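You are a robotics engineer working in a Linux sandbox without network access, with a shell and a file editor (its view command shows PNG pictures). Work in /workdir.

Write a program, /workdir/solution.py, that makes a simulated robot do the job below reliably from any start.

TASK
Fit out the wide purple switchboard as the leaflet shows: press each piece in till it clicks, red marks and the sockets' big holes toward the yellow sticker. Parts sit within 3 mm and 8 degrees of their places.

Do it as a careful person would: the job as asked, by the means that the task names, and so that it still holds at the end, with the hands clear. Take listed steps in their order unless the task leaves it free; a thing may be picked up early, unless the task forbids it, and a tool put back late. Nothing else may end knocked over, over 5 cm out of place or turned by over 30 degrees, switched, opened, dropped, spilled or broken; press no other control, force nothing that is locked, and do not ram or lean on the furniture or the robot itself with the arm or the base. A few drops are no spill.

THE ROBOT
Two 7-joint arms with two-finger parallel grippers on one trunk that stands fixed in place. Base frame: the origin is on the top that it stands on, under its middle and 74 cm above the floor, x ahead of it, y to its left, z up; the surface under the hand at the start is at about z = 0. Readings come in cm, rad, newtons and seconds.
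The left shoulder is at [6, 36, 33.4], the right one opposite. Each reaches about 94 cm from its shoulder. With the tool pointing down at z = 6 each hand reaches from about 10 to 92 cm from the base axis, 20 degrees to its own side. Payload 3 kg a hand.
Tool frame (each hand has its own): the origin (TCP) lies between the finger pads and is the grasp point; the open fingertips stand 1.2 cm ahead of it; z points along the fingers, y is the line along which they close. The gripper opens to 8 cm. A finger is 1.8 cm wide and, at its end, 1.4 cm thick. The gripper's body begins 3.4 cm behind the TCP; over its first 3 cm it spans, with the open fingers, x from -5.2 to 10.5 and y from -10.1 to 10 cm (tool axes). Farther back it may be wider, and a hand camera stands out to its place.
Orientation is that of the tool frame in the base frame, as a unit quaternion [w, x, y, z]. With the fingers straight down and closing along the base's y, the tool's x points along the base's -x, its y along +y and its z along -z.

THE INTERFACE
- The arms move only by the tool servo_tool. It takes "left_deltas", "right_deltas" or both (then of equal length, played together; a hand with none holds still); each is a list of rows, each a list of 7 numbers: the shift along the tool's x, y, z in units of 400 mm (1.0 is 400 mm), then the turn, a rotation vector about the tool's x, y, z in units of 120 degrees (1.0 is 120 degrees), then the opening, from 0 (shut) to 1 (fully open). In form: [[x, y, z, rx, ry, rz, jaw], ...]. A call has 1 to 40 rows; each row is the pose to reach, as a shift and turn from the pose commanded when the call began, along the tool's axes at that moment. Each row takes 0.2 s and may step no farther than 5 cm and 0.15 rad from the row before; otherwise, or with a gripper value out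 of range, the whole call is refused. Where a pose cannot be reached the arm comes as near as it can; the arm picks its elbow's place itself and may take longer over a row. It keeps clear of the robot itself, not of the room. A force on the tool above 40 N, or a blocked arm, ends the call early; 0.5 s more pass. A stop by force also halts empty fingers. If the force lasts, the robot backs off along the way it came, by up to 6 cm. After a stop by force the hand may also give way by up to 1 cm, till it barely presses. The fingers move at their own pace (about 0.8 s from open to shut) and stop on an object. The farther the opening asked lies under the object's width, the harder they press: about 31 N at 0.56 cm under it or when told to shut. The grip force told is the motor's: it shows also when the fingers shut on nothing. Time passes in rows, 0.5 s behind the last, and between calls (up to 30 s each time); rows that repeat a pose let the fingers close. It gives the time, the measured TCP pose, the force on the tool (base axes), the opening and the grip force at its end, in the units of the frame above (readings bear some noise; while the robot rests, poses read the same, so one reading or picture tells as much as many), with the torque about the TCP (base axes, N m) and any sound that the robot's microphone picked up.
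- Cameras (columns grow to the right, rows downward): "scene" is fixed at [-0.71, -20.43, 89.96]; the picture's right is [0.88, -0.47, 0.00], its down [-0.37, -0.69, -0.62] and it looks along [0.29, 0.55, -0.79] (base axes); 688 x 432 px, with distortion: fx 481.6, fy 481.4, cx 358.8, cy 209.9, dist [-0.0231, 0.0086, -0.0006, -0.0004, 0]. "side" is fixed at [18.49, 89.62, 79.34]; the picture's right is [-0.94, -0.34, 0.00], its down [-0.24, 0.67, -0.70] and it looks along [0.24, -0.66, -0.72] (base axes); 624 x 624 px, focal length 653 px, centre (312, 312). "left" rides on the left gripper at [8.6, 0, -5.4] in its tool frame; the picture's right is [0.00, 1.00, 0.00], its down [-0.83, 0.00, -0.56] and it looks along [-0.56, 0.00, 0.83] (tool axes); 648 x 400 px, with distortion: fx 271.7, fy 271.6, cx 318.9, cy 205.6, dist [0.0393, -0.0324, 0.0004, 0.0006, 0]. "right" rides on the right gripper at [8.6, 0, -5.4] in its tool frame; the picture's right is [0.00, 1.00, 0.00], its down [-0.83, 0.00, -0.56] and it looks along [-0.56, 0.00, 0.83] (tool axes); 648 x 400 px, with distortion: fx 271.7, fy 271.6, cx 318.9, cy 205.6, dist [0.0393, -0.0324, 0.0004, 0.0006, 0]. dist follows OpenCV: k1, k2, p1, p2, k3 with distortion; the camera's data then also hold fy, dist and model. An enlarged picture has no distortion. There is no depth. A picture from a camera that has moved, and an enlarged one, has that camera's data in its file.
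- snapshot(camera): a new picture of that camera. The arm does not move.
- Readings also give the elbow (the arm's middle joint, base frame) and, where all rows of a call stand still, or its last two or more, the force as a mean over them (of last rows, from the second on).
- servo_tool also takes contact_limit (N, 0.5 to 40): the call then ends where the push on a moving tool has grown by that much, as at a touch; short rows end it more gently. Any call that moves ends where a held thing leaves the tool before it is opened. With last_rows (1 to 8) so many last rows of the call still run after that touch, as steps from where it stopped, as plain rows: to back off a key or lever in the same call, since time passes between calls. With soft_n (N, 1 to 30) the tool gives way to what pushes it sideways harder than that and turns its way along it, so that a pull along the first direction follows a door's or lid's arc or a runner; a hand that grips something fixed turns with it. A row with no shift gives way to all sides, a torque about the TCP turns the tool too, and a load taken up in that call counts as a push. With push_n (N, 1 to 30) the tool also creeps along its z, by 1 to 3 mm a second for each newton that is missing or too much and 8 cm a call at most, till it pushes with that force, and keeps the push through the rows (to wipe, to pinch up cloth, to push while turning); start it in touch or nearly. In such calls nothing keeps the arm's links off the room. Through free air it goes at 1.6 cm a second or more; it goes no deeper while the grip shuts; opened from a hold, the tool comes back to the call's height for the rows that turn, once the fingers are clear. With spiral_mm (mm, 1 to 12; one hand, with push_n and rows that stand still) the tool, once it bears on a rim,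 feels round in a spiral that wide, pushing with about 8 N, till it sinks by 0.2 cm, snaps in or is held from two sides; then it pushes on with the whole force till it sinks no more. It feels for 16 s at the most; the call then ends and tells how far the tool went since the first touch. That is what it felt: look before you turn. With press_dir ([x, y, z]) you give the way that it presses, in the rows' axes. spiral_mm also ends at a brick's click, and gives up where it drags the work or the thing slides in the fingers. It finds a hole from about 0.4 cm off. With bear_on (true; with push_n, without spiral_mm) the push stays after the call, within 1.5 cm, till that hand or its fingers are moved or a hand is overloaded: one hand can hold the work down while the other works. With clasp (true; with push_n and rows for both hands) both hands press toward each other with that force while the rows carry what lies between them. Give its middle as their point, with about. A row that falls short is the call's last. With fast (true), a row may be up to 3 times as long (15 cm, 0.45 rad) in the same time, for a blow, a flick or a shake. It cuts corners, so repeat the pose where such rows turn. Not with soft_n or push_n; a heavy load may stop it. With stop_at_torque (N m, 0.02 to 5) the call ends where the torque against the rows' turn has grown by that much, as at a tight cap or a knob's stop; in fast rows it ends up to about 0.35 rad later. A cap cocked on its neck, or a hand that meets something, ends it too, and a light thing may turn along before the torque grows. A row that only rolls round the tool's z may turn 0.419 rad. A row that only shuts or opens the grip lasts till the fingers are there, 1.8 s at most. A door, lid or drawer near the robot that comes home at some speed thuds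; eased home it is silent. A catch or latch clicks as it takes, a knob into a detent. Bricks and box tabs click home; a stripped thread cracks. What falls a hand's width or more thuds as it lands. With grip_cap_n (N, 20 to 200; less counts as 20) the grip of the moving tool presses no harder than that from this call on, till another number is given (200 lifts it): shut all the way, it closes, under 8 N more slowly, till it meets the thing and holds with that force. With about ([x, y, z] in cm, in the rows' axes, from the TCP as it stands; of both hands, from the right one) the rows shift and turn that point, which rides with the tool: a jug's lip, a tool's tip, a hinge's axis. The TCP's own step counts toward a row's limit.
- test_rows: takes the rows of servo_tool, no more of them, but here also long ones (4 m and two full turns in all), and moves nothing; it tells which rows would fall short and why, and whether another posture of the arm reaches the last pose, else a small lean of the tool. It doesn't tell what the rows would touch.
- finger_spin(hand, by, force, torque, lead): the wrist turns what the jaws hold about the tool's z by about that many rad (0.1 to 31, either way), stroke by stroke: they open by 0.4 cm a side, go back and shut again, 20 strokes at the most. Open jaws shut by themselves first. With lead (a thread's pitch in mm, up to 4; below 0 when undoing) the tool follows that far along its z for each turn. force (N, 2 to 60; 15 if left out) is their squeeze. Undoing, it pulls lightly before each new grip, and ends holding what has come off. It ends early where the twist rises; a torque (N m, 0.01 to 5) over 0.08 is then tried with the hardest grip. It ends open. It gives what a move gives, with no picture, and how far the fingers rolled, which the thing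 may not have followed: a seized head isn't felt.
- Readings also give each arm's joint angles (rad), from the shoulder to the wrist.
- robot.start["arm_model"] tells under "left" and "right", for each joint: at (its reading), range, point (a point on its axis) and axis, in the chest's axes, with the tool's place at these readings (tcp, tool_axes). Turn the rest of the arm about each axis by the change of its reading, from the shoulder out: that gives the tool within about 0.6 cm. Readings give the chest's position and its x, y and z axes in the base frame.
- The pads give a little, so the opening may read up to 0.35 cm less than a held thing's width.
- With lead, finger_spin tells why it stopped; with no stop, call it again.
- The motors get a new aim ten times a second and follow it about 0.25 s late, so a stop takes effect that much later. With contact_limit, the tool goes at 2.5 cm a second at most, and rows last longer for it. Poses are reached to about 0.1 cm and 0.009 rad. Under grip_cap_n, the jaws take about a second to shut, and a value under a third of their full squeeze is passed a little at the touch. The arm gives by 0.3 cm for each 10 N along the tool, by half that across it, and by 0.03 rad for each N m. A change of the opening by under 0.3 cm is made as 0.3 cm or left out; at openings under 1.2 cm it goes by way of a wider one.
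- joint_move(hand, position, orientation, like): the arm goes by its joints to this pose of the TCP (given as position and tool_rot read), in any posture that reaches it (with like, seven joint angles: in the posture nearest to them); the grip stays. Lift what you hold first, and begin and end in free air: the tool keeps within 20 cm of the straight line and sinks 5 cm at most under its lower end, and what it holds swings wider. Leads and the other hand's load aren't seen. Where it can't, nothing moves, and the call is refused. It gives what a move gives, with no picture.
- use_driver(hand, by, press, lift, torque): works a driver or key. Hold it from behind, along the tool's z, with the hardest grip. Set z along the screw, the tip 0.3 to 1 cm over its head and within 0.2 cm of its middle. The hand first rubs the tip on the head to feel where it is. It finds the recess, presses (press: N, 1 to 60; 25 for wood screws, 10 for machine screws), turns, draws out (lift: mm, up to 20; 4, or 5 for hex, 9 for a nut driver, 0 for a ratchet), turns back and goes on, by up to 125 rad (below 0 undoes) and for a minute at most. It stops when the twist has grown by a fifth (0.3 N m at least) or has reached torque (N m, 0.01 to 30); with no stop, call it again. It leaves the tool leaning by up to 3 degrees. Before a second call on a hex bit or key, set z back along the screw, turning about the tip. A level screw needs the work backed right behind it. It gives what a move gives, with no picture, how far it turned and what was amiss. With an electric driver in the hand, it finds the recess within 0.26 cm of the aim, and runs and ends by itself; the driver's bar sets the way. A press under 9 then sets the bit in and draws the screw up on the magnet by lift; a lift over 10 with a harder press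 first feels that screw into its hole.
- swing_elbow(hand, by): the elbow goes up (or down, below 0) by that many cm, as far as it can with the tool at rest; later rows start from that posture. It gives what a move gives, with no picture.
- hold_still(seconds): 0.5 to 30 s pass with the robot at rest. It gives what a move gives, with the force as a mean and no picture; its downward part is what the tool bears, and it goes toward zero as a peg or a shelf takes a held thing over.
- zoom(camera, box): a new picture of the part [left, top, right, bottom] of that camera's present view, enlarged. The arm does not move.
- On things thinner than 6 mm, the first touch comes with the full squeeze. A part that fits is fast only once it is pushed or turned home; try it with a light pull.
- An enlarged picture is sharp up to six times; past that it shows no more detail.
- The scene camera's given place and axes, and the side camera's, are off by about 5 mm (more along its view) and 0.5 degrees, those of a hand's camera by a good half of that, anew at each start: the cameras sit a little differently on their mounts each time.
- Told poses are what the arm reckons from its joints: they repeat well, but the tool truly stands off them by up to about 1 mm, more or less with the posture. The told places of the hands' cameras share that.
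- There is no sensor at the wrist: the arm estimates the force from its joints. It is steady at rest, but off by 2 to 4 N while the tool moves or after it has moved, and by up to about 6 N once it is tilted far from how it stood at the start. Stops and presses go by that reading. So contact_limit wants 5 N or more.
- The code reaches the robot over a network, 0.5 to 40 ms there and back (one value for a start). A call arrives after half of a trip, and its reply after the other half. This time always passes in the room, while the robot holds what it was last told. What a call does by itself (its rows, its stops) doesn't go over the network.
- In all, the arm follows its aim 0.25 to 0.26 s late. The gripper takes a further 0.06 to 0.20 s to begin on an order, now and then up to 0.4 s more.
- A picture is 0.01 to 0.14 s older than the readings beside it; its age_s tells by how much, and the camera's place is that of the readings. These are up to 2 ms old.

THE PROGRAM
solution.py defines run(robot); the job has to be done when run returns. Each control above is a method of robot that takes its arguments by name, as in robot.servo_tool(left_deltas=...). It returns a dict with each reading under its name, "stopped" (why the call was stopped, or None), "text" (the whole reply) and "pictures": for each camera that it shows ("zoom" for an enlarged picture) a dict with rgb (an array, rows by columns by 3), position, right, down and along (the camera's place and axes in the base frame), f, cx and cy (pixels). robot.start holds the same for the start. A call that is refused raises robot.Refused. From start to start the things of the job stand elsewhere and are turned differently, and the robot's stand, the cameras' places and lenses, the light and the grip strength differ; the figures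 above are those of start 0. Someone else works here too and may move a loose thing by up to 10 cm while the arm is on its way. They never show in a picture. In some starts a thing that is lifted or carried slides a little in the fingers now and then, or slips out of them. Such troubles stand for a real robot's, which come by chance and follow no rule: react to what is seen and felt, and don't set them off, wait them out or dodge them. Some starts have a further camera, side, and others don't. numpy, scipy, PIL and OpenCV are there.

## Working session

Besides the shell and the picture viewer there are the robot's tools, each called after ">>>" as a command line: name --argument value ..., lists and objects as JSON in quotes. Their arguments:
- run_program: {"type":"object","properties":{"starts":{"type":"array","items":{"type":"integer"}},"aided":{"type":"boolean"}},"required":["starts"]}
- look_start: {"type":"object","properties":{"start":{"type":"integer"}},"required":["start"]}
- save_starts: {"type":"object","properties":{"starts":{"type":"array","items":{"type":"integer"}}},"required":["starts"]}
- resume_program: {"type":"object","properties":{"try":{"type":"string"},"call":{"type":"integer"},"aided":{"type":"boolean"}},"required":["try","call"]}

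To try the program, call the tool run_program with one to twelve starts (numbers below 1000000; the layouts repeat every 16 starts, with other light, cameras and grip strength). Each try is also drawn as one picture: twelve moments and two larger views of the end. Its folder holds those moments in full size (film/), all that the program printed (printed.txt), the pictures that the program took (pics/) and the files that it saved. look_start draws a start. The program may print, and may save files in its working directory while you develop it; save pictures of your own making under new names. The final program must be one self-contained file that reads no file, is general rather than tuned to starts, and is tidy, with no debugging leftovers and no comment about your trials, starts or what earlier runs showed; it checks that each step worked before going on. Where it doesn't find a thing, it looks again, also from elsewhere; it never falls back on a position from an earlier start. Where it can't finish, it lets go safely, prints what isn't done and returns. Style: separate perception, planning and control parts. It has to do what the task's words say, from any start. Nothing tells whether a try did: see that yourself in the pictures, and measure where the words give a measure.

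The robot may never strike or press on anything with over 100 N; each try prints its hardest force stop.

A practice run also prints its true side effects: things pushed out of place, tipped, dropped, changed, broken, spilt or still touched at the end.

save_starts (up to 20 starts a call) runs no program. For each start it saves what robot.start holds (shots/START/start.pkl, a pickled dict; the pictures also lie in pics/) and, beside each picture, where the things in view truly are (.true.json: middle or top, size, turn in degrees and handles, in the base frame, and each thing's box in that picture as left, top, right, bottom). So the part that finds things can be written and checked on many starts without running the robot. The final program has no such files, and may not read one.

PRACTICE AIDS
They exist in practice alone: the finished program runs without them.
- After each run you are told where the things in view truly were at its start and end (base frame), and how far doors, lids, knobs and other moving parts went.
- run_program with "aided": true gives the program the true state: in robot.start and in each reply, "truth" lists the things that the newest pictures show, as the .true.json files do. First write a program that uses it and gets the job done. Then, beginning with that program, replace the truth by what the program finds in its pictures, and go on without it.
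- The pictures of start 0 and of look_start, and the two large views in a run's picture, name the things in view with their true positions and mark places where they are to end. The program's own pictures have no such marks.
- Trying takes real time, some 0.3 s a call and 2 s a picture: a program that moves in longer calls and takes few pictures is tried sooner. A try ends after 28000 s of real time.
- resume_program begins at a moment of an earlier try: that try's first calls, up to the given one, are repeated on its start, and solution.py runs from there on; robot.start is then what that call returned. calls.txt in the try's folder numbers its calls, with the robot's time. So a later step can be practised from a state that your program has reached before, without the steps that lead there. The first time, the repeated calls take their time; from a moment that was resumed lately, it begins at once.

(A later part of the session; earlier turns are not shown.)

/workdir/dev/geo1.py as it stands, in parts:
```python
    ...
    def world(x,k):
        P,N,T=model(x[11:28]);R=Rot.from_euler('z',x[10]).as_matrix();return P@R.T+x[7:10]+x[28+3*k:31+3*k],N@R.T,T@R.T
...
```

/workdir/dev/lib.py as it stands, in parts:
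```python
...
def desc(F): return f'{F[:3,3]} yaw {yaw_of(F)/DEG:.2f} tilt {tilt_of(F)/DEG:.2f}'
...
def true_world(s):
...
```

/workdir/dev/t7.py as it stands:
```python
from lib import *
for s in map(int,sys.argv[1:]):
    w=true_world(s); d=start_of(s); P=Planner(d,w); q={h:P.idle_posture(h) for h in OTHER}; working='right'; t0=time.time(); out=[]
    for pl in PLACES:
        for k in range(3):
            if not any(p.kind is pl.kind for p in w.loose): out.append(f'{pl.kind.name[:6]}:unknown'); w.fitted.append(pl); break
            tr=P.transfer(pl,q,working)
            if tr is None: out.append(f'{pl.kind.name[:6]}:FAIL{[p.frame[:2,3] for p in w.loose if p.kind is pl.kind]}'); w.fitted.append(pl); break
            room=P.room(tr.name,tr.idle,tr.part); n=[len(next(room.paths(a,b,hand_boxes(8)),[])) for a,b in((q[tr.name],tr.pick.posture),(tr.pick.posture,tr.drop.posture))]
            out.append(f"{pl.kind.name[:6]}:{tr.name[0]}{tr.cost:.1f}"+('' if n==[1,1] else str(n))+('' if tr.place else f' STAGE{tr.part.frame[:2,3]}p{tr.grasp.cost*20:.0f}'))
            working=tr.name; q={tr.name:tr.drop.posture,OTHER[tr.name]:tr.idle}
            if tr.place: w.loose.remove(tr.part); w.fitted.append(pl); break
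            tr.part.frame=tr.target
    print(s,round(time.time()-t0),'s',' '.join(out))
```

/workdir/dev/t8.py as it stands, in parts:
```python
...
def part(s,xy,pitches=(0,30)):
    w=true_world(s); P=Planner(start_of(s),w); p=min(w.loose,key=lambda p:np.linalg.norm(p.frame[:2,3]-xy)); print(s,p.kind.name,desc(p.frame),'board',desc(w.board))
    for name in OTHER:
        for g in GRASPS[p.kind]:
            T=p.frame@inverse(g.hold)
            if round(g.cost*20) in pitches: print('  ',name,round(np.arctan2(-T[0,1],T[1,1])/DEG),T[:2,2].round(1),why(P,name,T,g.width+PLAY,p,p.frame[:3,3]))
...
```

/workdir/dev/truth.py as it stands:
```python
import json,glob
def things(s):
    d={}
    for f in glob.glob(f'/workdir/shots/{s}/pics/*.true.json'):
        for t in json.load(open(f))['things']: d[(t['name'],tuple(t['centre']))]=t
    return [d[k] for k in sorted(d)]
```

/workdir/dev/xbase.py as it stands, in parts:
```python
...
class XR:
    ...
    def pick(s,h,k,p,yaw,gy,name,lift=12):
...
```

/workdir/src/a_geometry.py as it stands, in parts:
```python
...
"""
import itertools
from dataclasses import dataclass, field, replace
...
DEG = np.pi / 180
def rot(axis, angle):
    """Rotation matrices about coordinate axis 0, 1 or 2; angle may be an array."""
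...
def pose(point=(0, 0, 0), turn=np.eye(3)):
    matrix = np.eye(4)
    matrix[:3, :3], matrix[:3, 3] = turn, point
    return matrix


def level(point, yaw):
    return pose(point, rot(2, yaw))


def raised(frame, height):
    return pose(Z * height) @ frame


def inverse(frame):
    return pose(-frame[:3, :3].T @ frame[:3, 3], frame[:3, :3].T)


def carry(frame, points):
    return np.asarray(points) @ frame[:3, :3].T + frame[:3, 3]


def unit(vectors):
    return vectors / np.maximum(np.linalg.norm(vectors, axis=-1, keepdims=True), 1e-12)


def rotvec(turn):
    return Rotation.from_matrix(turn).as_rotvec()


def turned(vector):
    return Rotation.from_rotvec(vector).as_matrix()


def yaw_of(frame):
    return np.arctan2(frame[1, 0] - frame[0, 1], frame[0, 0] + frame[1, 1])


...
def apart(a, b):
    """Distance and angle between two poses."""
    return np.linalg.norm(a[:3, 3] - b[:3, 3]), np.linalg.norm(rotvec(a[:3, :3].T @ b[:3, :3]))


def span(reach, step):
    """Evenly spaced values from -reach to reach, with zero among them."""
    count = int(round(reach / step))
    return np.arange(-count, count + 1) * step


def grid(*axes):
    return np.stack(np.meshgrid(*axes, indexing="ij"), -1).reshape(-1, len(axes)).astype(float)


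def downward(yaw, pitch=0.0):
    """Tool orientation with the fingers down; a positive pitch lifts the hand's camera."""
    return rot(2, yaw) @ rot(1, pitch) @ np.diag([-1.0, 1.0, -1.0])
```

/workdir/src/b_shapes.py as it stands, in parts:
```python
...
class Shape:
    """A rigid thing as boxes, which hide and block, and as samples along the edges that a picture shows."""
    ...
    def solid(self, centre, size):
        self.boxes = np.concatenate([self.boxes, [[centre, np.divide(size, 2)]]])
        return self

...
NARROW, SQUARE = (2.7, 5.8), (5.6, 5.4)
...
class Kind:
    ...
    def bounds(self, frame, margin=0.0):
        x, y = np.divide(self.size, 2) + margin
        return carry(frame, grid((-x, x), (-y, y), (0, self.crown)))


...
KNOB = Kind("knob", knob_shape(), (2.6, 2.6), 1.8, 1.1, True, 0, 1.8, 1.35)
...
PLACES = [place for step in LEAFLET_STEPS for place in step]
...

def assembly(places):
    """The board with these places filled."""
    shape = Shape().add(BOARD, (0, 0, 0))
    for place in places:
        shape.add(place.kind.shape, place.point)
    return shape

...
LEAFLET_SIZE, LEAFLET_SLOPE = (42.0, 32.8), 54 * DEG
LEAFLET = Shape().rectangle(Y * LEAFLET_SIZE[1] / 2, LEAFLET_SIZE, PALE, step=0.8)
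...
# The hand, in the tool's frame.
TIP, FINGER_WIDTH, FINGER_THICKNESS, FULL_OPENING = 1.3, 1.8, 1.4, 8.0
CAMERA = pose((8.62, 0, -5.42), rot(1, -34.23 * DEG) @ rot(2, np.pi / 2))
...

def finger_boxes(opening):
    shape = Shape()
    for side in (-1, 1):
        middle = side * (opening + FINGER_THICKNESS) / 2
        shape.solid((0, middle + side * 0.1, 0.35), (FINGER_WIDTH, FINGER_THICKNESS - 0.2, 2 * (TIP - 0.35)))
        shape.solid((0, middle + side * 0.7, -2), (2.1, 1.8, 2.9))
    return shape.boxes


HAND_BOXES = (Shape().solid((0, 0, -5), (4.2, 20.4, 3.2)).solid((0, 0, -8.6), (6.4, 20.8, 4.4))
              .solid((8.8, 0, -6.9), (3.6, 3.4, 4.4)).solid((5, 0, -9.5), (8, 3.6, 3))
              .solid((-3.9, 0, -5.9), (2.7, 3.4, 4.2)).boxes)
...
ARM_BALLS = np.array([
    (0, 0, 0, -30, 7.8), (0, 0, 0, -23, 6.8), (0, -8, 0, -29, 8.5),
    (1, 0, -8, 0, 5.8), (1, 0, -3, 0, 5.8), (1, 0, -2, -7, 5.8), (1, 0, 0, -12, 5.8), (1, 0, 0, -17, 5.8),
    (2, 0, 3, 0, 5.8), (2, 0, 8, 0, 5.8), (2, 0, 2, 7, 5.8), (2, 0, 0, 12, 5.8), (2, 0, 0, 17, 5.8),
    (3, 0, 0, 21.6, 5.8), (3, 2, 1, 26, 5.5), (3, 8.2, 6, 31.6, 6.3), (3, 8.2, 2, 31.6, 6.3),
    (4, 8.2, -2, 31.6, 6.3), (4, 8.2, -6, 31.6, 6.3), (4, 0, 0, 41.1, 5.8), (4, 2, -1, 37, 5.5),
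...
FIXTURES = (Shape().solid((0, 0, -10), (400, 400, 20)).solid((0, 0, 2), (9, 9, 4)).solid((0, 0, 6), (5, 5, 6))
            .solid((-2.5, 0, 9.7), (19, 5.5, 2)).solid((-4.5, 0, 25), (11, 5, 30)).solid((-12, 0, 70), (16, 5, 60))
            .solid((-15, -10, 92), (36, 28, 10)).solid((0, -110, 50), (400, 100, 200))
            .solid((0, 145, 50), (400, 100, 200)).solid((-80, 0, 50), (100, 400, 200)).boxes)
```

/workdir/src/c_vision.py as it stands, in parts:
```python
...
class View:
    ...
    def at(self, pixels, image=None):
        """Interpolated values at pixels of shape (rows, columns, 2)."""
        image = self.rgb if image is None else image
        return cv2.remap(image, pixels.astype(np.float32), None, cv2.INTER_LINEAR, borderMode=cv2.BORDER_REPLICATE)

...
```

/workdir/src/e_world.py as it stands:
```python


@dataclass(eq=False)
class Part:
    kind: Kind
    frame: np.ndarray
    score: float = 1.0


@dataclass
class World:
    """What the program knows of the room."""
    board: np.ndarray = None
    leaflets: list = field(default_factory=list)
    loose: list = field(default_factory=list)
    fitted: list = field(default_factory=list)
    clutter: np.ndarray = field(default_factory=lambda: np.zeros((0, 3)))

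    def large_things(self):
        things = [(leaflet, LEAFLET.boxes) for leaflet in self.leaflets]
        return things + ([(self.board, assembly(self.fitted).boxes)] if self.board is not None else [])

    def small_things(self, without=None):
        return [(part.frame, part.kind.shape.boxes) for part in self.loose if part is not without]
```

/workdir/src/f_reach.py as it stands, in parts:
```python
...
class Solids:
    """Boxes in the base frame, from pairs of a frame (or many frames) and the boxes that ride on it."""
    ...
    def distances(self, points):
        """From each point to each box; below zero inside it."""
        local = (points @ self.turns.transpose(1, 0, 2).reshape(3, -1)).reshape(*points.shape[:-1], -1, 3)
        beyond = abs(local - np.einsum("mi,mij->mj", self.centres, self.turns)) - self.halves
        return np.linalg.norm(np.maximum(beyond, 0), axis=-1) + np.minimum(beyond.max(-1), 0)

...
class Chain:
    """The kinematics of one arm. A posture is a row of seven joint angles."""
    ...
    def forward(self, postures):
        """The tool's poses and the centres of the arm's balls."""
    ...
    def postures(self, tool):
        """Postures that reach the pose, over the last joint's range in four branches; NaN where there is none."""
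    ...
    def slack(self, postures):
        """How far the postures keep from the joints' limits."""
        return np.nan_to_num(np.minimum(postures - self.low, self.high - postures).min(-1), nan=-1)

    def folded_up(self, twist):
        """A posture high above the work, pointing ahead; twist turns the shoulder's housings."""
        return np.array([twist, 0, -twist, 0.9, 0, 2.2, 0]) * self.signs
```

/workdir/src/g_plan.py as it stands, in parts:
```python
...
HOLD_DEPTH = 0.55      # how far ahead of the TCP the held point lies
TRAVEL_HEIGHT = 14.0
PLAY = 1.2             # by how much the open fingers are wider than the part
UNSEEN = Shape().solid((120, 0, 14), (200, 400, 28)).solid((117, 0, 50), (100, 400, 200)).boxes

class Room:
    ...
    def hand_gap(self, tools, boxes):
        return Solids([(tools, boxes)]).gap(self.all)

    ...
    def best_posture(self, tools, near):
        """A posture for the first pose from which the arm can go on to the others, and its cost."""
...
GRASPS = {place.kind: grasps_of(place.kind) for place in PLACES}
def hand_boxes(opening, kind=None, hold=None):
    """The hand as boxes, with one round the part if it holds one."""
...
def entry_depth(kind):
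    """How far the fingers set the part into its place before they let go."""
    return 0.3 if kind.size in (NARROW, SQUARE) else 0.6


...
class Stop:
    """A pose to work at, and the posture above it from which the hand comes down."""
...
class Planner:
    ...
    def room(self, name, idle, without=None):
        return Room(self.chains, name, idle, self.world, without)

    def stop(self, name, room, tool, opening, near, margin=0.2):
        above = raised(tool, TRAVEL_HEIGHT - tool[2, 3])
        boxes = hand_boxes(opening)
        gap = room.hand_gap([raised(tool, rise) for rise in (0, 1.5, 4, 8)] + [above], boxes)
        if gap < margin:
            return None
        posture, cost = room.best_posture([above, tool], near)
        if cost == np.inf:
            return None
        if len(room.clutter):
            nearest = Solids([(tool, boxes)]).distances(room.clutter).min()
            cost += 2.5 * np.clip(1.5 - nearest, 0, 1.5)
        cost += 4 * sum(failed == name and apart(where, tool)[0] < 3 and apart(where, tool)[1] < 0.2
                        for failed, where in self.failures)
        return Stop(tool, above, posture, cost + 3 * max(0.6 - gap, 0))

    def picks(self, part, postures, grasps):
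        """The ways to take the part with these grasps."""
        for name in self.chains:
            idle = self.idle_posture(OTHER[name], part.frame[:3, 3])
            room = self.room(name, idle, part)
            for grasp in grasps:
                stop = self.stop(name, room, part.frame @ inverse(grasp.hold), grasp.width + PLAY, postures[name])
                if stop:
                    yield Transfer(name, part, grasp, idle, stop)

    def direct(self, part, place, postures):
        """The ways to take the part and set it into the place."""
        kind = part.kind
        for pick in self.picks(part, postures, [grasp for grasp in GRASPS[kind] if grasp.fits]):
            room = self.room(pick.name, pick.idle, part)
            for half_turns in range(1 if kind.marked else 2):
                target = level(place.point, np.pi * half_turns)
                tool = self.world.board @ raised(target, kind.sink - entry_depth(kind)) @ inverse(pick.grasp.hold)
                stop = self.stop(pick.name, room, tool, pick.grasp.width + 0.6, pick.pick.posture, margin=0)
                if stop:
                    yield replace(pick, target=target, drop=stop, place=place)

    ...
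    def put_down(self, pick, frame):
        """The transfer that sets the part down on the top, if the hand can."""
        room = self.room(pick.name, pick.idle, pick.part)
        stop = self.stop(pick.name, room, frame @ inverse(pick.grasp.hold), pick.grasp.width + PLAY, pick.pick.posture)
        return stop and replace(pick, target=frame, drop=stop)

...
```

```bash
cd /workdir; python3 - <<'E'
p='src/g_plan.py'; s=open(p).read()
a=s.index("    def stop(self"); b=s.index("    def picks(")
s=s[:a]+'''    def stop(self, name, room, kind, grasp, frame, opening, near, margin=0.2):
        """How the hand gets to hold the part at this frame, or None."""
        tool, empty = frame @ inverse(grasp.hold), hand_boxes(opening)
        gap = room.hand_gap([raised(tool, rise) for rise in (0, HOVER / 2, HOVER)], empty)
        if gap < margin:
            return None
        hover, best = raised(tool, HOVER), None
        boxes = np.concatenate([empty, hand_boxes(grasp.width, kind, grasp.hold)])
        for aside in (0, 6):
            shift = aside * unit((tool[:3, 3] - room.chain.shoulder) * (1, 1, 0)) + Z * (TRAVEL_HEIGHT - hover[2, 3])
            way = [pose(share * shift) @ hover for share in (1, 0.75, 0.5, 0.25, 0)]
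            if room.hand_gap(way, boxes) >= margin:
                posture, cost = room.best_posture([way[0], hover, tool], near)
                if cost + aside / 12 < (best.cost if best else np.inf):
                    best = Stop(tool, way[0], posture, cost + aside / 12)
            if best and best.cost < 2:
                break
        if best:
            if len(room.clutter):
                best.cost += 2.5 * np.clip(1.5 - Solids([(tool, empty)]).distances(room.clutter).min(), 0, 1.5)
            best.cost += 5 * max(0.4 - gap, 0) + 4 * sum(
                failed == name and np.all(np.less(apart(where, tool), (3, 0.2))) for failed, where in self.failures)
        return best

'''+s[b:]
s=s.replace("self.stop(name, room, part.frame @ inverse(grasp.hold), grasp.width + PLAY, postures[name])","self.stop(name, room, part.kind, grasp, part.frame, grasp.width + PLAY, postures[name])")
s=s.replace('''tool = self.world.board @ raised(target, kind.sink - entry_depth(kind)) @ inverse(pick.grasp.hold)
                stop = self.stop(pick.name, room, tool, pick.grasp.width + 0.6, pick.pick.posture, margin=0)''','''entered = self.world.board @ raised(target, kind.sink - entry_depth(kind))
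                stop = self.stop(pick.name, room, kind, pick.grasp, entered, pick.grasp.width + 0.6, pick.pick.posture, 0)''')
s=s.replace("self.stop(pick.name, room, frame @ inverse(pick.grasp.hold), pick.grasp.width + PLAY, pick.pick.posture)","self.stop(pick.name, room, pick.part.kind, pick.grasp, frame, pick.grasp.width + PLAY, pick.pick.posture)")
s=s.replace("TRAVEL_HEIGHT = 14.0\n","TRAVEL_HEIGHT = 14.0\nHOVER = 3.0            # how far above a stop the hand turns to come straight down\n")
open(p,'w').write(s)
E
cd dev; cat > t9.py <<'E'
from lib import *
def blk(s,xy,fitted=0):
    w=true_world(s); w.fitted=PLACES[:fitted]; p=min(w.loose,key=lambda p:np.linalg.norm(p.frame[:2,3]-xy)); print(s,p.kind.name,desc(p.frame),'board',desc(w.board))
    obs=[(f'fix{i}',np.eye(4),FIXTURES[i:i+1]) for i in range(len(FIXTURES))]+[('leaf',l,LEAFLET.boxes) for l in w.leaflets]+[('board',w.board,assembly(w.fitted).boxes)]+[(q.kind.name+str(q.frame[:2,3]),q.frame,q.kind.shape.boxes) for q in w.loose if q is not p]
    for g in GRASPS[p.kind]:
        if g.cost>.8: continue
        T=p.frame@inverse(g.hold); B=hand_boxes(g.width+PLAY); o=[]
        for n,F,b in obs:
            for i in range(len(B)):
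                d=Solids([([T,raised(T,4),raised(T,8)],B[i:i+1])]).gap(Solids([(F,b)]))
                if d<.2: o.append(f'{n}/{i}:{d:.2f}')
        print('  ',round(np.arctan2(-T[0,1],T[1,1])/DEG),T[:2,2].round(1),*o)
blk(9,(38,-8.3));blk(13,(11.6,-.6));blk(2,(24.6,47.5),12)
E
python3 t9.py; python3 t7.py 0 1 2 3 4 5 6 7 > /tmp/a & python3 t7.py 8 9 10 11 12 13 14 15 >/tmp/b; wait; cat /tmp/a /tmp/b | sed 's/\[[12], [12]\]//g; s/socket:/so:/g; s/switch:/sw:/g; s/regula:/re:/; s/fuse h:/fh:/g; s/neon i:/ne:/g; s/blank:/bl:/g'
```

```text
9 socket [38.  -8.3  0. ] yaw -90.00 tilt 0.00 board [40.8 10.9  5. ] yaw -88.00 tilt 0.00
   -90 [0. 0.] regulator[ 45.7 -10.7]/8:-0.23
   0 [0. 0.] board/8:-0.64
   90 [0. 0.] regulator[ 45.7 -10.7]/6:-0.23
   180 [0. 0.] board/6:-0.64
   -90 [-0.   0.3] regulator[ 45.7 -10.7]/8:-0.48
   0 [-0.3  0. ] board/0:-0.31 board/8:-0.63
   90 [-0.  -0.3] board/4:-0.74 regulator[ 45.7 -10.7]/6:-0.31
   180 [ 0.3 -0. ] board/0:-0.31 board/6:-0.68
   -90 [ 0.  -0.3] board/2:-1.25 regulator[ 45.7 -10.7]/8:-0.31
   0 [ 0.3 -0. ] board/0:-0.31 board/8:-0.68
   90 [0.  0.3] regulator[ 45.7 -10.7]/6:-0.48
   180 [-0.3  0. ] board/0:-0.31 board/6:-0.63
13 socket [11.6 -0.6  0. ] yaw 120.00 tilt 0.00 board [30.4 10.4  5. ] yaw -88.00 tilt 0.00
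   120 [0. 0.] fix2/1:-0.30 fix3/0:-1.33 fix3/1:-2.33 fix3/7:0.08 fix3/8:-0.61
   -150 [0. 0.] fix3/1:-0.89 fix3/4:-0.80
   -60 [0. 0.] fix2/1:-0.30 fix3/0:-1.33 fix3/1:-2.33 fix3/5:0.08 fix3/6:-0.61
   30 [0. 0.] fix3/1:-0.89 fix3/2:-0.12 fix3/3:-0.73
   120 [ 0.1 -0.2] fix2/0:-0.97 fix2/1:-1.70 fix3/0:-2.01 fix3/1:-3.40 fix3/7:-0.05 fix3/8:-0.72 fix4/0:-0.17 fix4/1:-1.42
   -150 [0.2 0.1] fix3/0:-1.24 fix3/1:-3.37 fix3/4:-1.26
   -60 [-0.1  0.2] fix3/0:-0.57 fix3/1:-0.85 fix3/5:-0.00 fix3/6:-0.02
   30 [-0.2 -0.1] fix3/2:-1.23
   120 [-0.1  0.2] fix3/0:-0.57 fix3/1:-0.85 fix3/7:-0.00 fix3/8:-0.02
   -150 [-0.2 -0.1] board/2:-0.16
   -60 [ 0.1 -0.2] fix2/0:-0.97 fix2/1:-1.70 fix3/0:-2.01 fix3/1:-3.40 fix3/5:-0.05 fix3/6:-0.72 fix4/0:-0.17 fix4/1:-1.42
   30 [0.2 0.1] fix1/2:-0.02 fix3/0:-1.24 fix3/1:-3.37 fix3/3:-1.36
2 fuse [24.6 47.5  0. ] yaw 1.00 tilt 0.00 board [36.5 34.5  5. ] yaw -90.00 tilt 0.00
   1 [0. 0.]
   91 [0. 0.] board/6:0.08
   -179 [0. 0.]
   -89 [0. 0.] board/8:0.08
   1 [-0.3 -0. ] board/4:-0.35
   91 [ 0.  -0.3] board/6:0.09
   -179 [0.3 0. ]
   -89 [-0.   0.3] board/0:-0.33 board/8:0.07
   1 [0.3 0. ]
   91 [-0.   0.3] board/0:-0.33 board/6:0.07
   -179 [-0.3 -0. ] board/2:-0.54
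   -89 [ 0.  -0.3] board/8:0.09
0 23 s so:r1.7 so:r2.3 re:r2.7 fh:r1.5 sw:r4.4 sw:r5.2 sw:l5.4 sw:r4.4 STAGE[21.5 39.4]p30 sw:r2.9 sw:l4.9 STAGE[34.8 48.4]p15 sw:r2.4 bl:l4.9 ne:r2.5 knob:r1.0 fuse:r1.0
1 25 s so:l2.6 so:l2.2 re:l1.0 fh:l3.0 sw:r2.3 sw:r2.9 sw:r3.4 sw:r3.7 STAGE[38.2 39.4]p15 sw:l4.1 sw:r3.7 STAGE[16.5 18.2]p15 sw:l3.9 bl:l3.2[2, 0] STAGE[55.1 32.8]p30 bl:l2.4 ne:r3.9[0, 2] knob:r2.1 fuse:r3.4
2 103 s so:l4.8 so:FAIL[array([22.1, 35.4])] re:r1.3 fh:r2.1 STAGE[14.  21.3]p0 fh:l3.3 sw:l7.8 sw:l2.3 STAGE[47.8 39.9]p15 sw:r2.8 sw:l2.5 STAGE[35.7 59.9]p0 sw:r2.7 sw:l4.7 STAGE[17.2 59.2]p30 sw:r2.5 sw:l5.6 STAGE[21.5 52.8]p45 sw:r2.9 bl:l5.3 ne:r1.9 STAGE[17.4  9.3]p15 ne:r0.9 STAGE[30.  0.]p0 ne:r0.9 STAGE[30.  0.]p0 knob:r2.4 fuse:FAIL[array([24.6, 47.5])]
3 28 s so:r2.0 so:l2.4 re:l1.5 fh:r3.1 STAGE[12.7  1. ]p15 fh:r1.3 sw:r2.1 sw:r2.3 sw:r3.7 sw:r1.3 STAGE[39.6 32.5]p0 sw:r2.7 sw:r2.0 STAGE[20.  26.9]p0 sw:r2.5 bl:l1.3 STAGE[54.3 42.6]p0 bl:l2.8 ne:r3.6 knob:r1.5 fuse:r1.8
4 21 s so:l3.1 so:l2.6 re:l0.9 fh:l3.2 sw:r2.4 sw:r4.0 sw:r5.3 sw:l4.4 sw:r7.2 STAGE[ 3.2 23.2]p15 sw:l3.7 bl:r3.4 ne:r3.0 knob:r1.9 fuse:l3.8 STAGE[20.2  1.9]p15 fuse:l3.2
5 75 s so:r3.3 so:l2.8 re:r1.2 fh:r0.9 sw:r2.4 sw:l2.0 STAGE[44.6 46.5]p15 sw:r3.5 sw:l4.9 STAGE[38.  38.2]p15 sw:r3.4 sw:r5.0 STAGE[29.9 41.2]p15 sw:r3.6 sw:l6.0 STAGE[22.1 43.9]p30 sw:l4.2 bl:l3.4 STAGE[37.8 44.7]p15 bl:l3.6 ne:r2.5 knob:r1.9 fuse:r3.9 STAGE[15.4 27.3]p15 fuse:r2.0
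6 62 s so:r1.2 so:r1.4 re:r1.5 fh:r2.2 sw:l2.2 STAGE[59.8 52.1]p15 sw:r3.2 sw:r2.9 STAGE[10.5 22.4]p0 sw:r2.5 sw:l3.3 STAGE[42.2 45.7]p15 sw:r2.5 sw:l4.9 STAGE[20.8 54. ]p45 sw:r2.5 sw:l8.0 STAGE[16.2 46.5]p45 sw:r3.0 bl:r2.5 STAGE[21.  30.3]p0 bl:r2.4 ne:r3.0 STAGE[11.1  4.6]p15 ne:r2.7 knob:r1.1 fuse:r0.8
7 28 s so:r2.4 so:l2.5 re:l1.0 fh:r1.0 sw:r2.3 sw:r2.8 sw:r2.2 STAGE[42.1 32.5]p0 sw:r3.2 sw:r2.1 STAGE[28.3 32.9]p0 sw:r3.2 sw:r6.2 STAGE[25.1 42. ]p30 sw:r3.4 bl:l5.4 ne:l3.0 STAGE[20.3 -1.1]p0 ne:r4.1 knob:l0.9 fuse:r1.1
8 10 s so:r2.6 so:r3.7 re:r0.6 fh:r1.7 sw:r2.4 sw:r3.0 sw:r4.5 sw:l4.8 sw:l6.2 STAGE[21.2 39.1]p45 sw:r4.3 bl:r2.5 ne:r2.3 knob:r1.2 fuse:l3.1
9 7 s so:l1.2 so:FAIL[array([38. , -8.3])] re:l0.6 fh:r2.3 sw:r2.7 sw:r3.1 sw:r4.4 sw:l2.7 sw:r2.6 STAGE[25.2 -1.2]p0 sw:r2.4 bl:r3.5 ne:FAIL[array([ 6.7, -7.4])] knob:l1.4 fuse:l2.1
10 71 s so:r1.8 so:r2.6 re:r1.2 fh:r2.4 sw:r2.5 STAGE[19.6 29.2]p0 sw:r2.6 sw:l2.8 STAGE[38.3 52.1]p30 sw:r2.6 sw:l3.8 STAGE[39.8 44.5]p15 sw:r2.5 sw:l5.8 STAGE[32.2 45.6]p15 sw:r2.5 sw:l7.2 STAGE[17.3 47.7]p45 sw:r3.1 bl:l4.4 ne:l1.2 STAGE[ 15.5 -10.5]p0 ne:r3.7 knob:r1.1 fuse:r2.9
11 17 s so:l2.5 so:l2.4 re:l1.8 fh:l2.0 sw:r2.3 sw:r2.8 sw:r3.6 sw:r4.7 sw:r2.4 STAGE[22.9 12.1]p0 sw:r3.3 bl:l3.7 ne:r4.4 STAGE[9.5 4.7]p30 ne:r3.1 knob:l1.8 fuse:r2.3
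12 35 s so:r2.2 so:l6.0[0, 1] re:l1.3 fh:l3.3 sw:r2.7 sw:r3.4 sw:r3.5 sw:r5.1 sw:l3.2[2, 0] STAGE[57.8 36.6]p30 sw:l3.8 bl:r2.9 ne:l1.2 STAGE[ 16.7 -16.2]p0 ne:r3.6 knob:l1.5 fuse:r5.6 STAGE[ 7.9 22.9]p15 fuse:r4.2
13 7 s so:l4.7 so:FAIL[array([11.6, -0.6])] re:FAIL[array([ 50.3, -13.8])] fh:l4.2 sw:r2.4 sw:r2.2 sw:r3.4 sw:r3.8 sw:r6.8 STAGE[19.8 38. ]p30 sw:r5.0 bl:FAIL[array([12.2, 25. ])] ne:r4.1 knob:l0.9 fuse:l3.4
14 16 s so:r3.1 so:l2.4 re:l1.2 fh:r1.2 sw:r2.1 sw:r2.6 sw:r3.1 STAGE[24.1 36.7]p30 sw:r3.5 sw:r3.8 STAGE[17.9 27.9]p0 sw:r4.3 sw:FAIL[array([57.1, 38. ])] bl:r3.5 ne:r3.4 knob:l1.4 fuse:r3.2
15 44 s so:r1.9 so:r4.6 re:r0.6 fh:r2.4 sw:r2.3 sw:r3.2 sw:l2.2 STAGE[53.9 41. ]p15 sw:l4.5 sw:r3.5 STAGE[23.8 38.4]p15 sw:r3.8 sw:r3.3 STAGE[13.7 22.7]p0 sw:r3.6 bl:l4.8 ne:l1.9 STAGE[ 12.9 -11. ]p0 ne:r3.9 knob:l1.0 fuse:r1.0
```

```bash
cd /workdir; python3 - <<'E'
p='src/b_shapes.py'; s=open(p).read()
a=s.index("def finger_boxes"); b=s.index("HAND_BOXES = ")
s=s[:a]+'''def finger_boxes(opening):
    """Each finger as three boxes that grow thicker toward the hand."""
    rows = [(0.35, 1.8, 0.2, 1.5, 1.9), (-1.05, 2.0, 0.8, 1.95, 0.9), (-2.45, 2.1, 0.9, 2.5, 1.9)]
    return np.array([[(0, side * (opening + inner + outer) / 2, z), (width / 2, (outer - inner) / 2, length / 2)]
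                     for side in (-1, 1) for z, width, inner, outer, length in rows])


'''+s[b:]
s=s.replace("TIP, FINGER_WIDTH, FINGER_THICKNESS, FULL_OPENING = 1.3, 1.8, 1.4, 8.0","TIP, FULL_OPENING = 1.3, 8.0")
s=s.replace("def assembly(places):","@functools.cache\ndef assembly(places):").replace("import itertools","import functools\nimport itertools")
open(p,'w').write(s)
p='src/a_geometry.py'; s=open(p).read(); s=s.replace("import itertools","import functools\nimport itertools"); open(p,'w').write(s)
p='src/e_world.py'; s=open(p).read(); s=s.replace("assembly(self.fitted)","assembly(tuple(self.fitted))"); open(p,'w').write(s)
E
cat > src/g_plan.py <<'E'


OTHER = {"left": "right", "right": "left"}
UNSEEN = Shape().solid((120, 0, 14), (200, 400, 28)).solid((117, 0, 50), (100, 400, 200)).boxes
WALL = Shape().solid((50, 0, 50), (100, 400, 200)).boxes
HAND = Solids([(np.eye(4), HAND_BOXES)])


class Room:
    """Tells how freely one arm moves while the other stands still."""

    def __init__(self, chains, name, idle_posture, world, without=()):
        self.name, self.chain = name, chains[name]
        other_tool, (self.other_balls,) = chains[OTHER[name]].forward(idle_posture)
        large = [(np.eye(4), FIXTURES), (other_tool, HAND_BOXES)] + world.large_things()
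        if world.leaflets:
            large.append((pose(X * max(carry(leaflet, Y * LEAFLET_SIZE[1])[0] for leaflet in world.leaflets)), WALL))
        else:
            large.append((np.eye(4), UNSEEN))
        self.large = Solids([(frame, boxes[:len(FIXTURES)]) for frame, boxes in large])
        self.all = Solids(large + world.small_things(without))

    def hand_gap(self, tools, boxes):
        return Solids([(tools, boxes)]).gap(self.all)

    def arm_gap(self, postures):
        """For each posture the least room of the links, and that between the hand and the robot."""
        tools, balls = self.chain.forward(postures)
        link, radius = self.chain.link, ARM_BALLS[:, 4]
        gaps = [(self.large.distances(balls[:, link > 2]).min(-1) - radius[link > 2]).min(-1)]
        other = np.broadcast_to(self.other_balls, balls.shape)
        for mine, those, theirs in ((link > 2, other, link >= 0), (link > 4, balls, link < 3)):
            between = np.linalg.norm(balls[:, mine, None] - those[:, None, theirs], axis=-1)
            gaps.append((between - radius[mine, None] - radius[theirs]).min((1, 2)))
            local = (those[:, theirs] - tools[:, None, :3, 3]) @ tools[:, :3, :3]
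            gaps.append((HAND.distances(local).min(-1) - radius[theirs]).min(-1))
        return np.min(gaps, axis=0)

    def best_posture(self, tools, near):
        """A posture for the first pose from which the arm can go on through the others, and its cost."""
        track = []
        for tool in tools:
            postures = self.chain.postures(tool)
            postures = postures[self.chain.slack(postures) > 0.04]
            if not len(postures):
                return None, np.inf
            track.append(postures[cdist(track[-1], postures).argmin(1)] if track else postures[::len(postures) // 30 + 1])
        track = np.array(track)
        stride = abs(np.diff(track, axis=0, prepend=track[:1])).max((0, 2))
        gap = self.arm_gap(track.reshape(-1, 7)).reshape(len(tools), -1).min(0)
        cost = (4 * np.maximum(0.3 - self.chain.slack(track).min(0), 0) + 0.6 * np.maximum(4 - gap, 0) + stride
                + 0.2 * abs(track[0] - near).max(1) + 0.15 * (track[-1][:, [2, 4]] ** 2).sum(1))
        cost[(gap < 0.5) | (stride > 1)] = np.inf
        return track[0, cost.argmin()], cost.min()

    def free_between(self, start, goal, boxes, hand_margin, arm_margin):
        steps = np.linspace(start, goal, int(abs(goal - start).max() / 0.06) + 2)
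        tools = self.chain.forward(steps)[0]
        points = tools[:, :3, 3]
        way = unit(points[-1] - points[0])
        along = np.clip((points - points[0]) @ way, 0, np.linalg.norm(points[-1] - points[0]))
        return (np.linalg.norm(points - points[0] - along[:, None] * way, axis=1).max() < 18
                and points[:, 2].min() > points[[0, -1], 2].min() - 4
                and self.hand_gap(tools, boxes) >= hand_margin and self.arm_gap(steps).min() >= arm_margin)

    def paths(self, start, goal, boxes):
        """Lists of postures that lead to the goal along straight joint moves, the short ones first."""
        hand_margin = min(2.5, self.hand_gap(self.chain.forward([start, goal])[0], boxes) - 0.3)
        arm_margin = min(2.5, self.arm_gap([start, goal]).min() - 0.3)

        def free(a, b):
            return self.free_between(a, b, boxes, hand_margin, arm_margin)

        if free(start, goal):
            yield [goal]
        random = np.random.default_rng(0)
        vias = start + random.uniform(0, 1, (500, 1)) * (goal - start)
        vias += random.normal(size=vias.shape) * random.uniform(0.05, 0.7, (500, 1))
        vias = vias[self.chain.slack(vias) > 0.06]
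        vias = vias[self.arm_gap(vias) > arm_margin + 1]
        from_start, to_goal = [], []
        for via in sorted(vias, key=lambda via: np.linalg.norm(via - start) + np.linalg.norm(via - goal)):
            first, last = free(start, via), free(via, goal)
            if first and last:
                yield [via, goal]
            elif first or last:
                (from_start if first else to_goal).append(via)
        pairs = sorted(itertools.product(from_start, to_goal), key=lambda pair: np.linalg.norm(pair[0] - pair[1]))
        yield from ([*pair, goal] for pair in pairs[:200] if free(*pair))


# ======================================================================================================
# Planning: grasps and transfers
# ======================================================================================================

HOLD_DEPTH = 0.55      # how far ahead of the TCP the held point lies
HOVER = 3.0            # the length of the straight way in to a stop
TRAVEL_HEIGHT = 14.0
WORK_MIDDLE = np.array([32.0, 5, 0])


@dataclass(eq=False)
class Grasp:
    hold: np.ndarray    # the part's pose in the tool's frame
    width: float
    fits: bool          # whether the part can be set into its place with it
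    cost: float


def grasps_of(kind):
    """All grasps across the part, the plain ones first. Leaning and skewed ones are for cramped spots."""
    grasps = []
    round_part = kind is KNOB
    for yaw, pitch, roll, skew in itertools.product(range(0, 360, 30 if round_part else 90), range(-45, 46, 15),
                                                    (0, -8, 8), (0,) if round_part else (0, -15, 15)):
        lengthwise = yaw % 180 == 0
        width = kind.size[lengthwise] + (1.8 * np.tan(abs(skew) * DEG) + 0.3 if skew else 0)
        turn = downward((yaw + skew) * DEG, pitch * DEG) @ rot(0, roll * DEG)
        tool = pose(Z * kind.grip, turn) @ pose(-Z * HOLD_DEPTH)
        fits = pitch == roll == skew == 0 and (lengthwise or kind.size != NARROW)
        grasps.append(Grasp(inverse(tool), width, fits, abs(pitch) / 20 + 3 * bool(roll) + 4 * bool(skew)))
    return sorted(grasps, key=lambda grasp: grasp.cost)


GRASPS = {place.kind: grasps_of(place.kind) for place in PLACES}


def hand_boxes(opening, kind=None, hold=None):
    """The hand as boxes, with one round the part if it holds one."""
    boxes = [HAND_BOXES, finger_boxes(opening)]
    if kind is not None:
        corners = kind.bounds(hold)
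        boxes.append([[(corners.max(0) + corners.min(0)) / 2, np.ptp(corners, axis=0) / 2]])
    return np.concatenate(boxes)


def entry_depth(kind):
    """How far the fingers set the part into its place before they let go."""
    return 0.3 if kind.size in (NARROW, SQUARE) else 0.6


@dataclass
class Stop:
    """A pose to work at. The arm travels to the posture above it, and the hand comes in by way of hover."""
    tool: np.ndarray
    hover: np.ndarray
    above: np.ndarray
    posture: np.ndarray
    opening: float
    cost: float


@dataclass
class Transfer:
    """One part brought by one hand to a target: its place, or a spot from which it is easier to take."""
    name: str
    part: Part
    grasp: Grasp
    idle: np.ndarray
    pick: Stop
    target: np.ndarray = None
    drop: Stop = None
    place: Place = None

    @property
    def cost(self):
        return self.grasp.cost + self.pick.cost + (self.drop.cost if self.drop else 0)


class Planner:
    """Chooses hand, grasp and postures. It avoids what has failed before."""

    def __init__(self, start, world):
        self.chains = {name: Chain(start, name) for name in OTHER}
        self.world = world
        self.failures = []

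    def idle_posture(self, name, point=None):
        """Where the arm waits while the other works at the point: its shoulder's housings turned aside."""
        chain = self.chains[name]
        if point is None or np.linalg.norm((point - chain.shoulder)[:2]) > 30:
            point = WORK_MIDDLE
        return chain.folded_up(np.clip(np.arctan2(*(point - chain.shoulder)[1::-1]), -2, 2))

    def room(self, name, idle, without=()):
        return Room(self.chains, name, idle, self.world, without)

    def ways_in(self, room, tool):
        """Pairs of a hover pose and a pose above it, with what they cost."""
        point = tool[:3, 3]
        outward, inward = unit(np.array([point - room.chain.shoulder, WORK_MIDDLE - point]) * (1, 1, 0))
        backs = [Z] if tool[2, 2] < -0.999 else [Z, -tool[:3, 2]]
        for aside, back in itertools.product((0 * Z, 6 * outward, 6 * inward, 12 * inward), backs):
            hover = pose(HOVER * back) @ tool
            rise = back * (TRAVEL_HEIGHT - hover[2, 3]) / back[2]
            yield hover, pose(rise + aside) @ hover, np.linalg.norm(aside) / 15

    def stop(self, room, kind, hold, frame, openings, near, margin=0.2):
        """How the hand gets to hold the part at this frame, or None."""
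        tool, best = frame @ inverse(hold), None
        gaps = [room.hand_gap(tool, hand_boxes(opening)) for opening in openings]
        risks = [5 * max(0.4 - gap, 0) + 0.8 * index if gap >= margin else np.inf for index, gap in enumerate(gaps)]
        if min(risks) == np.inf or room.best_posture([tool], near)[1] == np.inf:
            return None
        opening = openings[np.argmin(risks)]
        empty, loaded = hand_boxes(opening), hand_boxes(opening, kind, hold)
        for hover, above, cost in self.ways_in(room, tool):
            if best and best.cost < cost + 1.5:
                break
            way = [between(hover, above, share) for share in (0, 0.2, 0.4, 0.6, 0.8, 1)]
            if min(room.hand_gap(between(tool, hover, 0.5), empty), room.hand_gap(way, loaded)) >= margin:
                posture, effort = room.best_posture([above, hover, tool], near)
                cost += effort + 0.5 * max(3 - room.hand_gap(above, loaded), 0)
                if cost < (best.cost if best else np.inf):
                    best = Stop(tool, hover, above, posture, opening, cost)
        if best:
            clutter = Solids([(tool, empty)]).distances(self.world.clutter).min(initial=9)
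            best.cost += min(risks) + 2.5 * np.clip(1.5 - clutter, 0, 1.5) + 4 * sum(
                name == room.name and np.all(np.less(apart(where, tool), (3, 0.2))) for name, where in self.failures)
        return best

    def picks(self, part, postures, grasps, without=()):
        """The ways to take the part with these grasps, leaving out those far worse than the best."""
        idles = {name: self.idle_posture(OTHER[name], part.frame[:3, 3]) for name in OTHER}
        rooms = [self.room(name, idle, (part, *without)) for name, idle in idles.items()]
        found = []
        for grasp, room in itertools.product(grasps, rooms):
            if grasp.cost + 0.5 > min((pick.cost for pick in found), default=np.inf):
                break
            openings = (grasp.width + 1.2, grasp.width + 0.7)
            stop = self.stop(room, part.kind, grasp.hold, part.frame, openings, postures[room.name])
            if stop:
                found.append(Transfer(room.name, part, grasp, idles[room.name], stop))
        return sorted(found, key=lambda pick: pick.cost)

    def set_in(self, pick, place):
        """The ways to go on from the pick and set the part into the place."""
        kind, room = place.kind, self.room(pick.name, pick.idle, (pick.part,))
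        for half_turns in range(1 if kind.marked else 2):
            target = level(place.point, np.pi * half_turns)
            entered = self.world.board @ raised(target, kind.sink - entry_depth(kind))
            stop = self.stop(room, kind, pick.grasp.hold, entered, [pick.grasp.width + 0.6], pick.pick.posture, 0)
            if stop:
                yield replace(pick, target=target, drop=stop, place=place)

    def put_down(self, pick, frame):
        """The way to go on from the pick and set the part down on the top, if the hand can."""
        room = self.room(pick.name, pick.idle, (pick.part,))
        stop = self.stop(room, pick.part.kind, pick.grasp.hold, frame, [pick.grasp.width + 1], pick.pick.posture)
        return stop and replace(pick, target=frame, drop=stop)

    def direct(self, part, place, postures):
        grasps = [grasp for grasp in GRASPS[part.kind] if grasp.fits]
        return [way for pick in self.picks(part, postures, grasps) for way in self.set_in(pick, place)]

    def free_spots(self, part):
        """Bare spots on the top between the arms, the roomy and handy ones first."""
        spots = grid(np.arange(18, 46, 3), np.arange(-24, 42, 3), [1.0])
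        room = Solids(self.world.large_things() + self.world.small_things((part,))).distances(spots).min(-1)
        room = np.minimum(room, cdist(spots[:, :2], self.world.clutter[:, :2]).min(1, initial=99))
        order = np.argsort(0.5 * np.maximum(8 - room, 0) + np.linalg.norm(spots - WORK_MIDDLE, axis=1) / 15)
        chosen = []
        for spot in spots[order][room[order] > 4.2] * (1, 1, 0):
            if all(np.linalg.norm(spot - other) > 5 for other in chosen):
                chosen.append(spot)
        return chosen

    def by_way_of_the_top(self, part, place, postures):
        """The best way to move the part to a spot from which it can go to its place, and the cost of both legs."""
        picks = self.picks(part, postures, GRASPS[part.kind])[:6]
        best, least, lying = None, np.inf, part.frame
        for count, spot in enumerate(self.free_spots(part)[:10] if picks else []):
            if count >= 2 and best:
                break
            for yaw in yaw_of(self.world.board) + np.arange(8 if part.kind.marked else 4) * np.pi / 4:
                part.frame = level(spot, yaw)
                onward = min((way.cost for way in self.direct(part, place, postures)), default=np.inf)
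                for pick, half_turns in itertools.product(picks, range(1 if part.kind.marked else 2)):
                    way = pick.cost + onward + 0.5 < least and self.put_down(pick, level(spot, yaw + np.pi * half_turns))
                    if way and way.cost + onward < least:
                        best, least = way, way.cost + onward
        part.frame = lying
        return best, least

    def clearing(self, part, postures):
        """A transfer that takes away a neighbour which keeps the fingers from the part."""
        near = [other for other in self.world.loose if other is not part and apart(other.frame, part.frame)[0] < 14]
        if self.picks(part, postures, GRASPS[part.kind], near):
            for other in sorted(near, key=lambda other: apart(other.frame, part.frame)[0]):
                own_place = next(place for place in PLACES[::-1] if place.kind is other.kind)
                way, _ = self.by_way_of_the_top(other, own_place, postures)
                if way:
                    return way
        return None

    def transfer(self, place, postures, working):
        """The next transfer toward filling the place; working is the hand that moved last."""
        parts = [part for part in self.world.loose if part.kind is place.kind]
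        ways = [(way, way.cost + (way.name != working)) for part in parts for way in self.direct(part, place, postures)]
        for part in sorted(parts, key=lambda part: np.linalg.norm(part.frame[:3, 3] - WORK_MIDDLE)):
            if min((cost for _, cost in ways), default=np.inf) > 7 and not any(way and not way.place for way, _ in ways):
                way, cost = self.by_way_of_the_top(part, place, postures)
                ways.append((way, cost + 2))
        way = min(ways, key=lambda entry: entry[1], default=(None,))[0]
        return way or next(filter(None, (self.clearing(part, postures) for part in parts)), None)
E
python3 - <<'E'
p='/workdir/src/e_world.py'; s=open(p).read(); s=s.replace("without=None","without=()").replace("part is not without","part not in without"); open(p,'w').write(s)
p='/workdir/src/a_geometry.py'; s=open(p).read(); s=s.replace('''def span(''','''def between(a, b, share):
    """The pose that far along the straight way from a to b."""
    return pose(a[:3, 3] + share * (b[:3, 3] - a[:3, 3]), a[:3, :3] @ turned(share * rotvec(a[:3, :3].T @ b[:3, :3])))


def span('''); open(p,'w').write(s)
E
cd dev; sed -i 's/P.room(tr.name,tr.idle,tr.part)/P.room(tr.name,tr.idle,(tr.part,))/; s/p{tr.grasp.cost\*20:.0f}/c{tr.grasp.cost:.1f}/' t7.py; cat > plan16.sh <<'E'
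python3 t7.py 0 1 2 3 4 5 6 7 > /tmp/a & python3 t7.py 8 9 10 11 12 13 14 15 >/tmp/b; wait; cat /tmp/a /tmp/b | sed 's/\[[12], [12]\]//g; s/socket:/so:/g; s/switch:/sw:/g; s/regula:/re:/; s/fuse h:/fh:/g; s/neon i:/ne:/g; s/blank:/bl:/g; s/STAGE/S/g'
E
export OMP_NUM_THREADS=1; bash plan16.sh
```

```text
Traceback (most recent call last):
  File "/workdir/dev/t7.py", line 7, in <module>
    tr=P.transfer(pl,q,working)
  File "/workdir/src/g_plan.py", line 299, in transfer
    ways = [(way, way.cost + (way.name != working)) for part in parts for way in self.direct(part, place, postures)]
                                                                                 ~~~~~~~~~~~^^^^^^^^^^^^^^^^^^^^^^^
  File "/workdir/src/g_plan.py", line 254, in direct
    return [way for pick in self.picks(part, postures, grasps) for way in self.set_in(pick, place)]
                            ~~~~~~~~~~^^^^^^^^^^^^^^^^^^^^^^^^
  File "/workdir/src/g_plan.py", line 231, in picks
    stop = self.stop(room, part.kind, grasp.hold, part.frame, openings, postures[room.name])
  File "/workdir/src/g_plan.py", line 217, in stop
    clutter = Solids([(tool, empty)]).distances(self.world.clutter).min(initial=9)
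              ~~~~~~~~~~~~~~~~~~~~~~~~~~~~~~~~~^^^^^^^^^^^^^^^^^^^^
  File "/workdir/src/f_reach.py", line 21, in distances
    local = (points @ self.turns.transpose(1, 0, 2).reshape(3, -1)).reshape(*points.shape[:-1], -1, 3)
ValueError: cannot reshape array of size 0 into shape (0,newaxis,3)
Traceback (most recent call last):
  File "/workdir/dev/t7.py", line 7, in <module>
    tr=P.transfer(pl,q,working)
  File "/workdir/src/g_plan.py", line 299, in transfer
    ways = [(way, way.cost + (way.name != working)) for part in parts for way in self.direct(part, place, postures)]
                                                                                 ~~~~~~~~~~~^^^^^^^^^^^^^^^^^^^^^^^
  File "/workdir/src/g_plan.py", line 254, in direct
    return [way for pick in self.picks(part, postures, grasps) for way in self.set_in(pick, place)]
                            ~~~~~~~~~~^^^^^^^^^^^^^^^^^^^^^^^^
  File "/workdir/src/g_plan.py", line 231, in picks
    stop = self.stop(room, part.kind, grasp.hold, part.frame, openings, postures[room.name])
  File "/workdir/src/g_plan.py", line 217, in stop
    clutter = Solids([(tool, empty)]).distances(self.world.clutter).min(initial=9)
              ~~~~~~~~~~~~~~~~~~~~~~~~~~~~~~~~~^^^^^^^^^^^^^^^^^^^^
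  File "/workdir/src/f_reach.py", line 21, in distances
    local = (points @ self.turns.transpose(1, 0, 2).reshape(3, -1)).reshape(*points.shape[:-1], -1, 3)
ValueError: cannot reshape array of size 0 into shape (0,newaxis,3)
```

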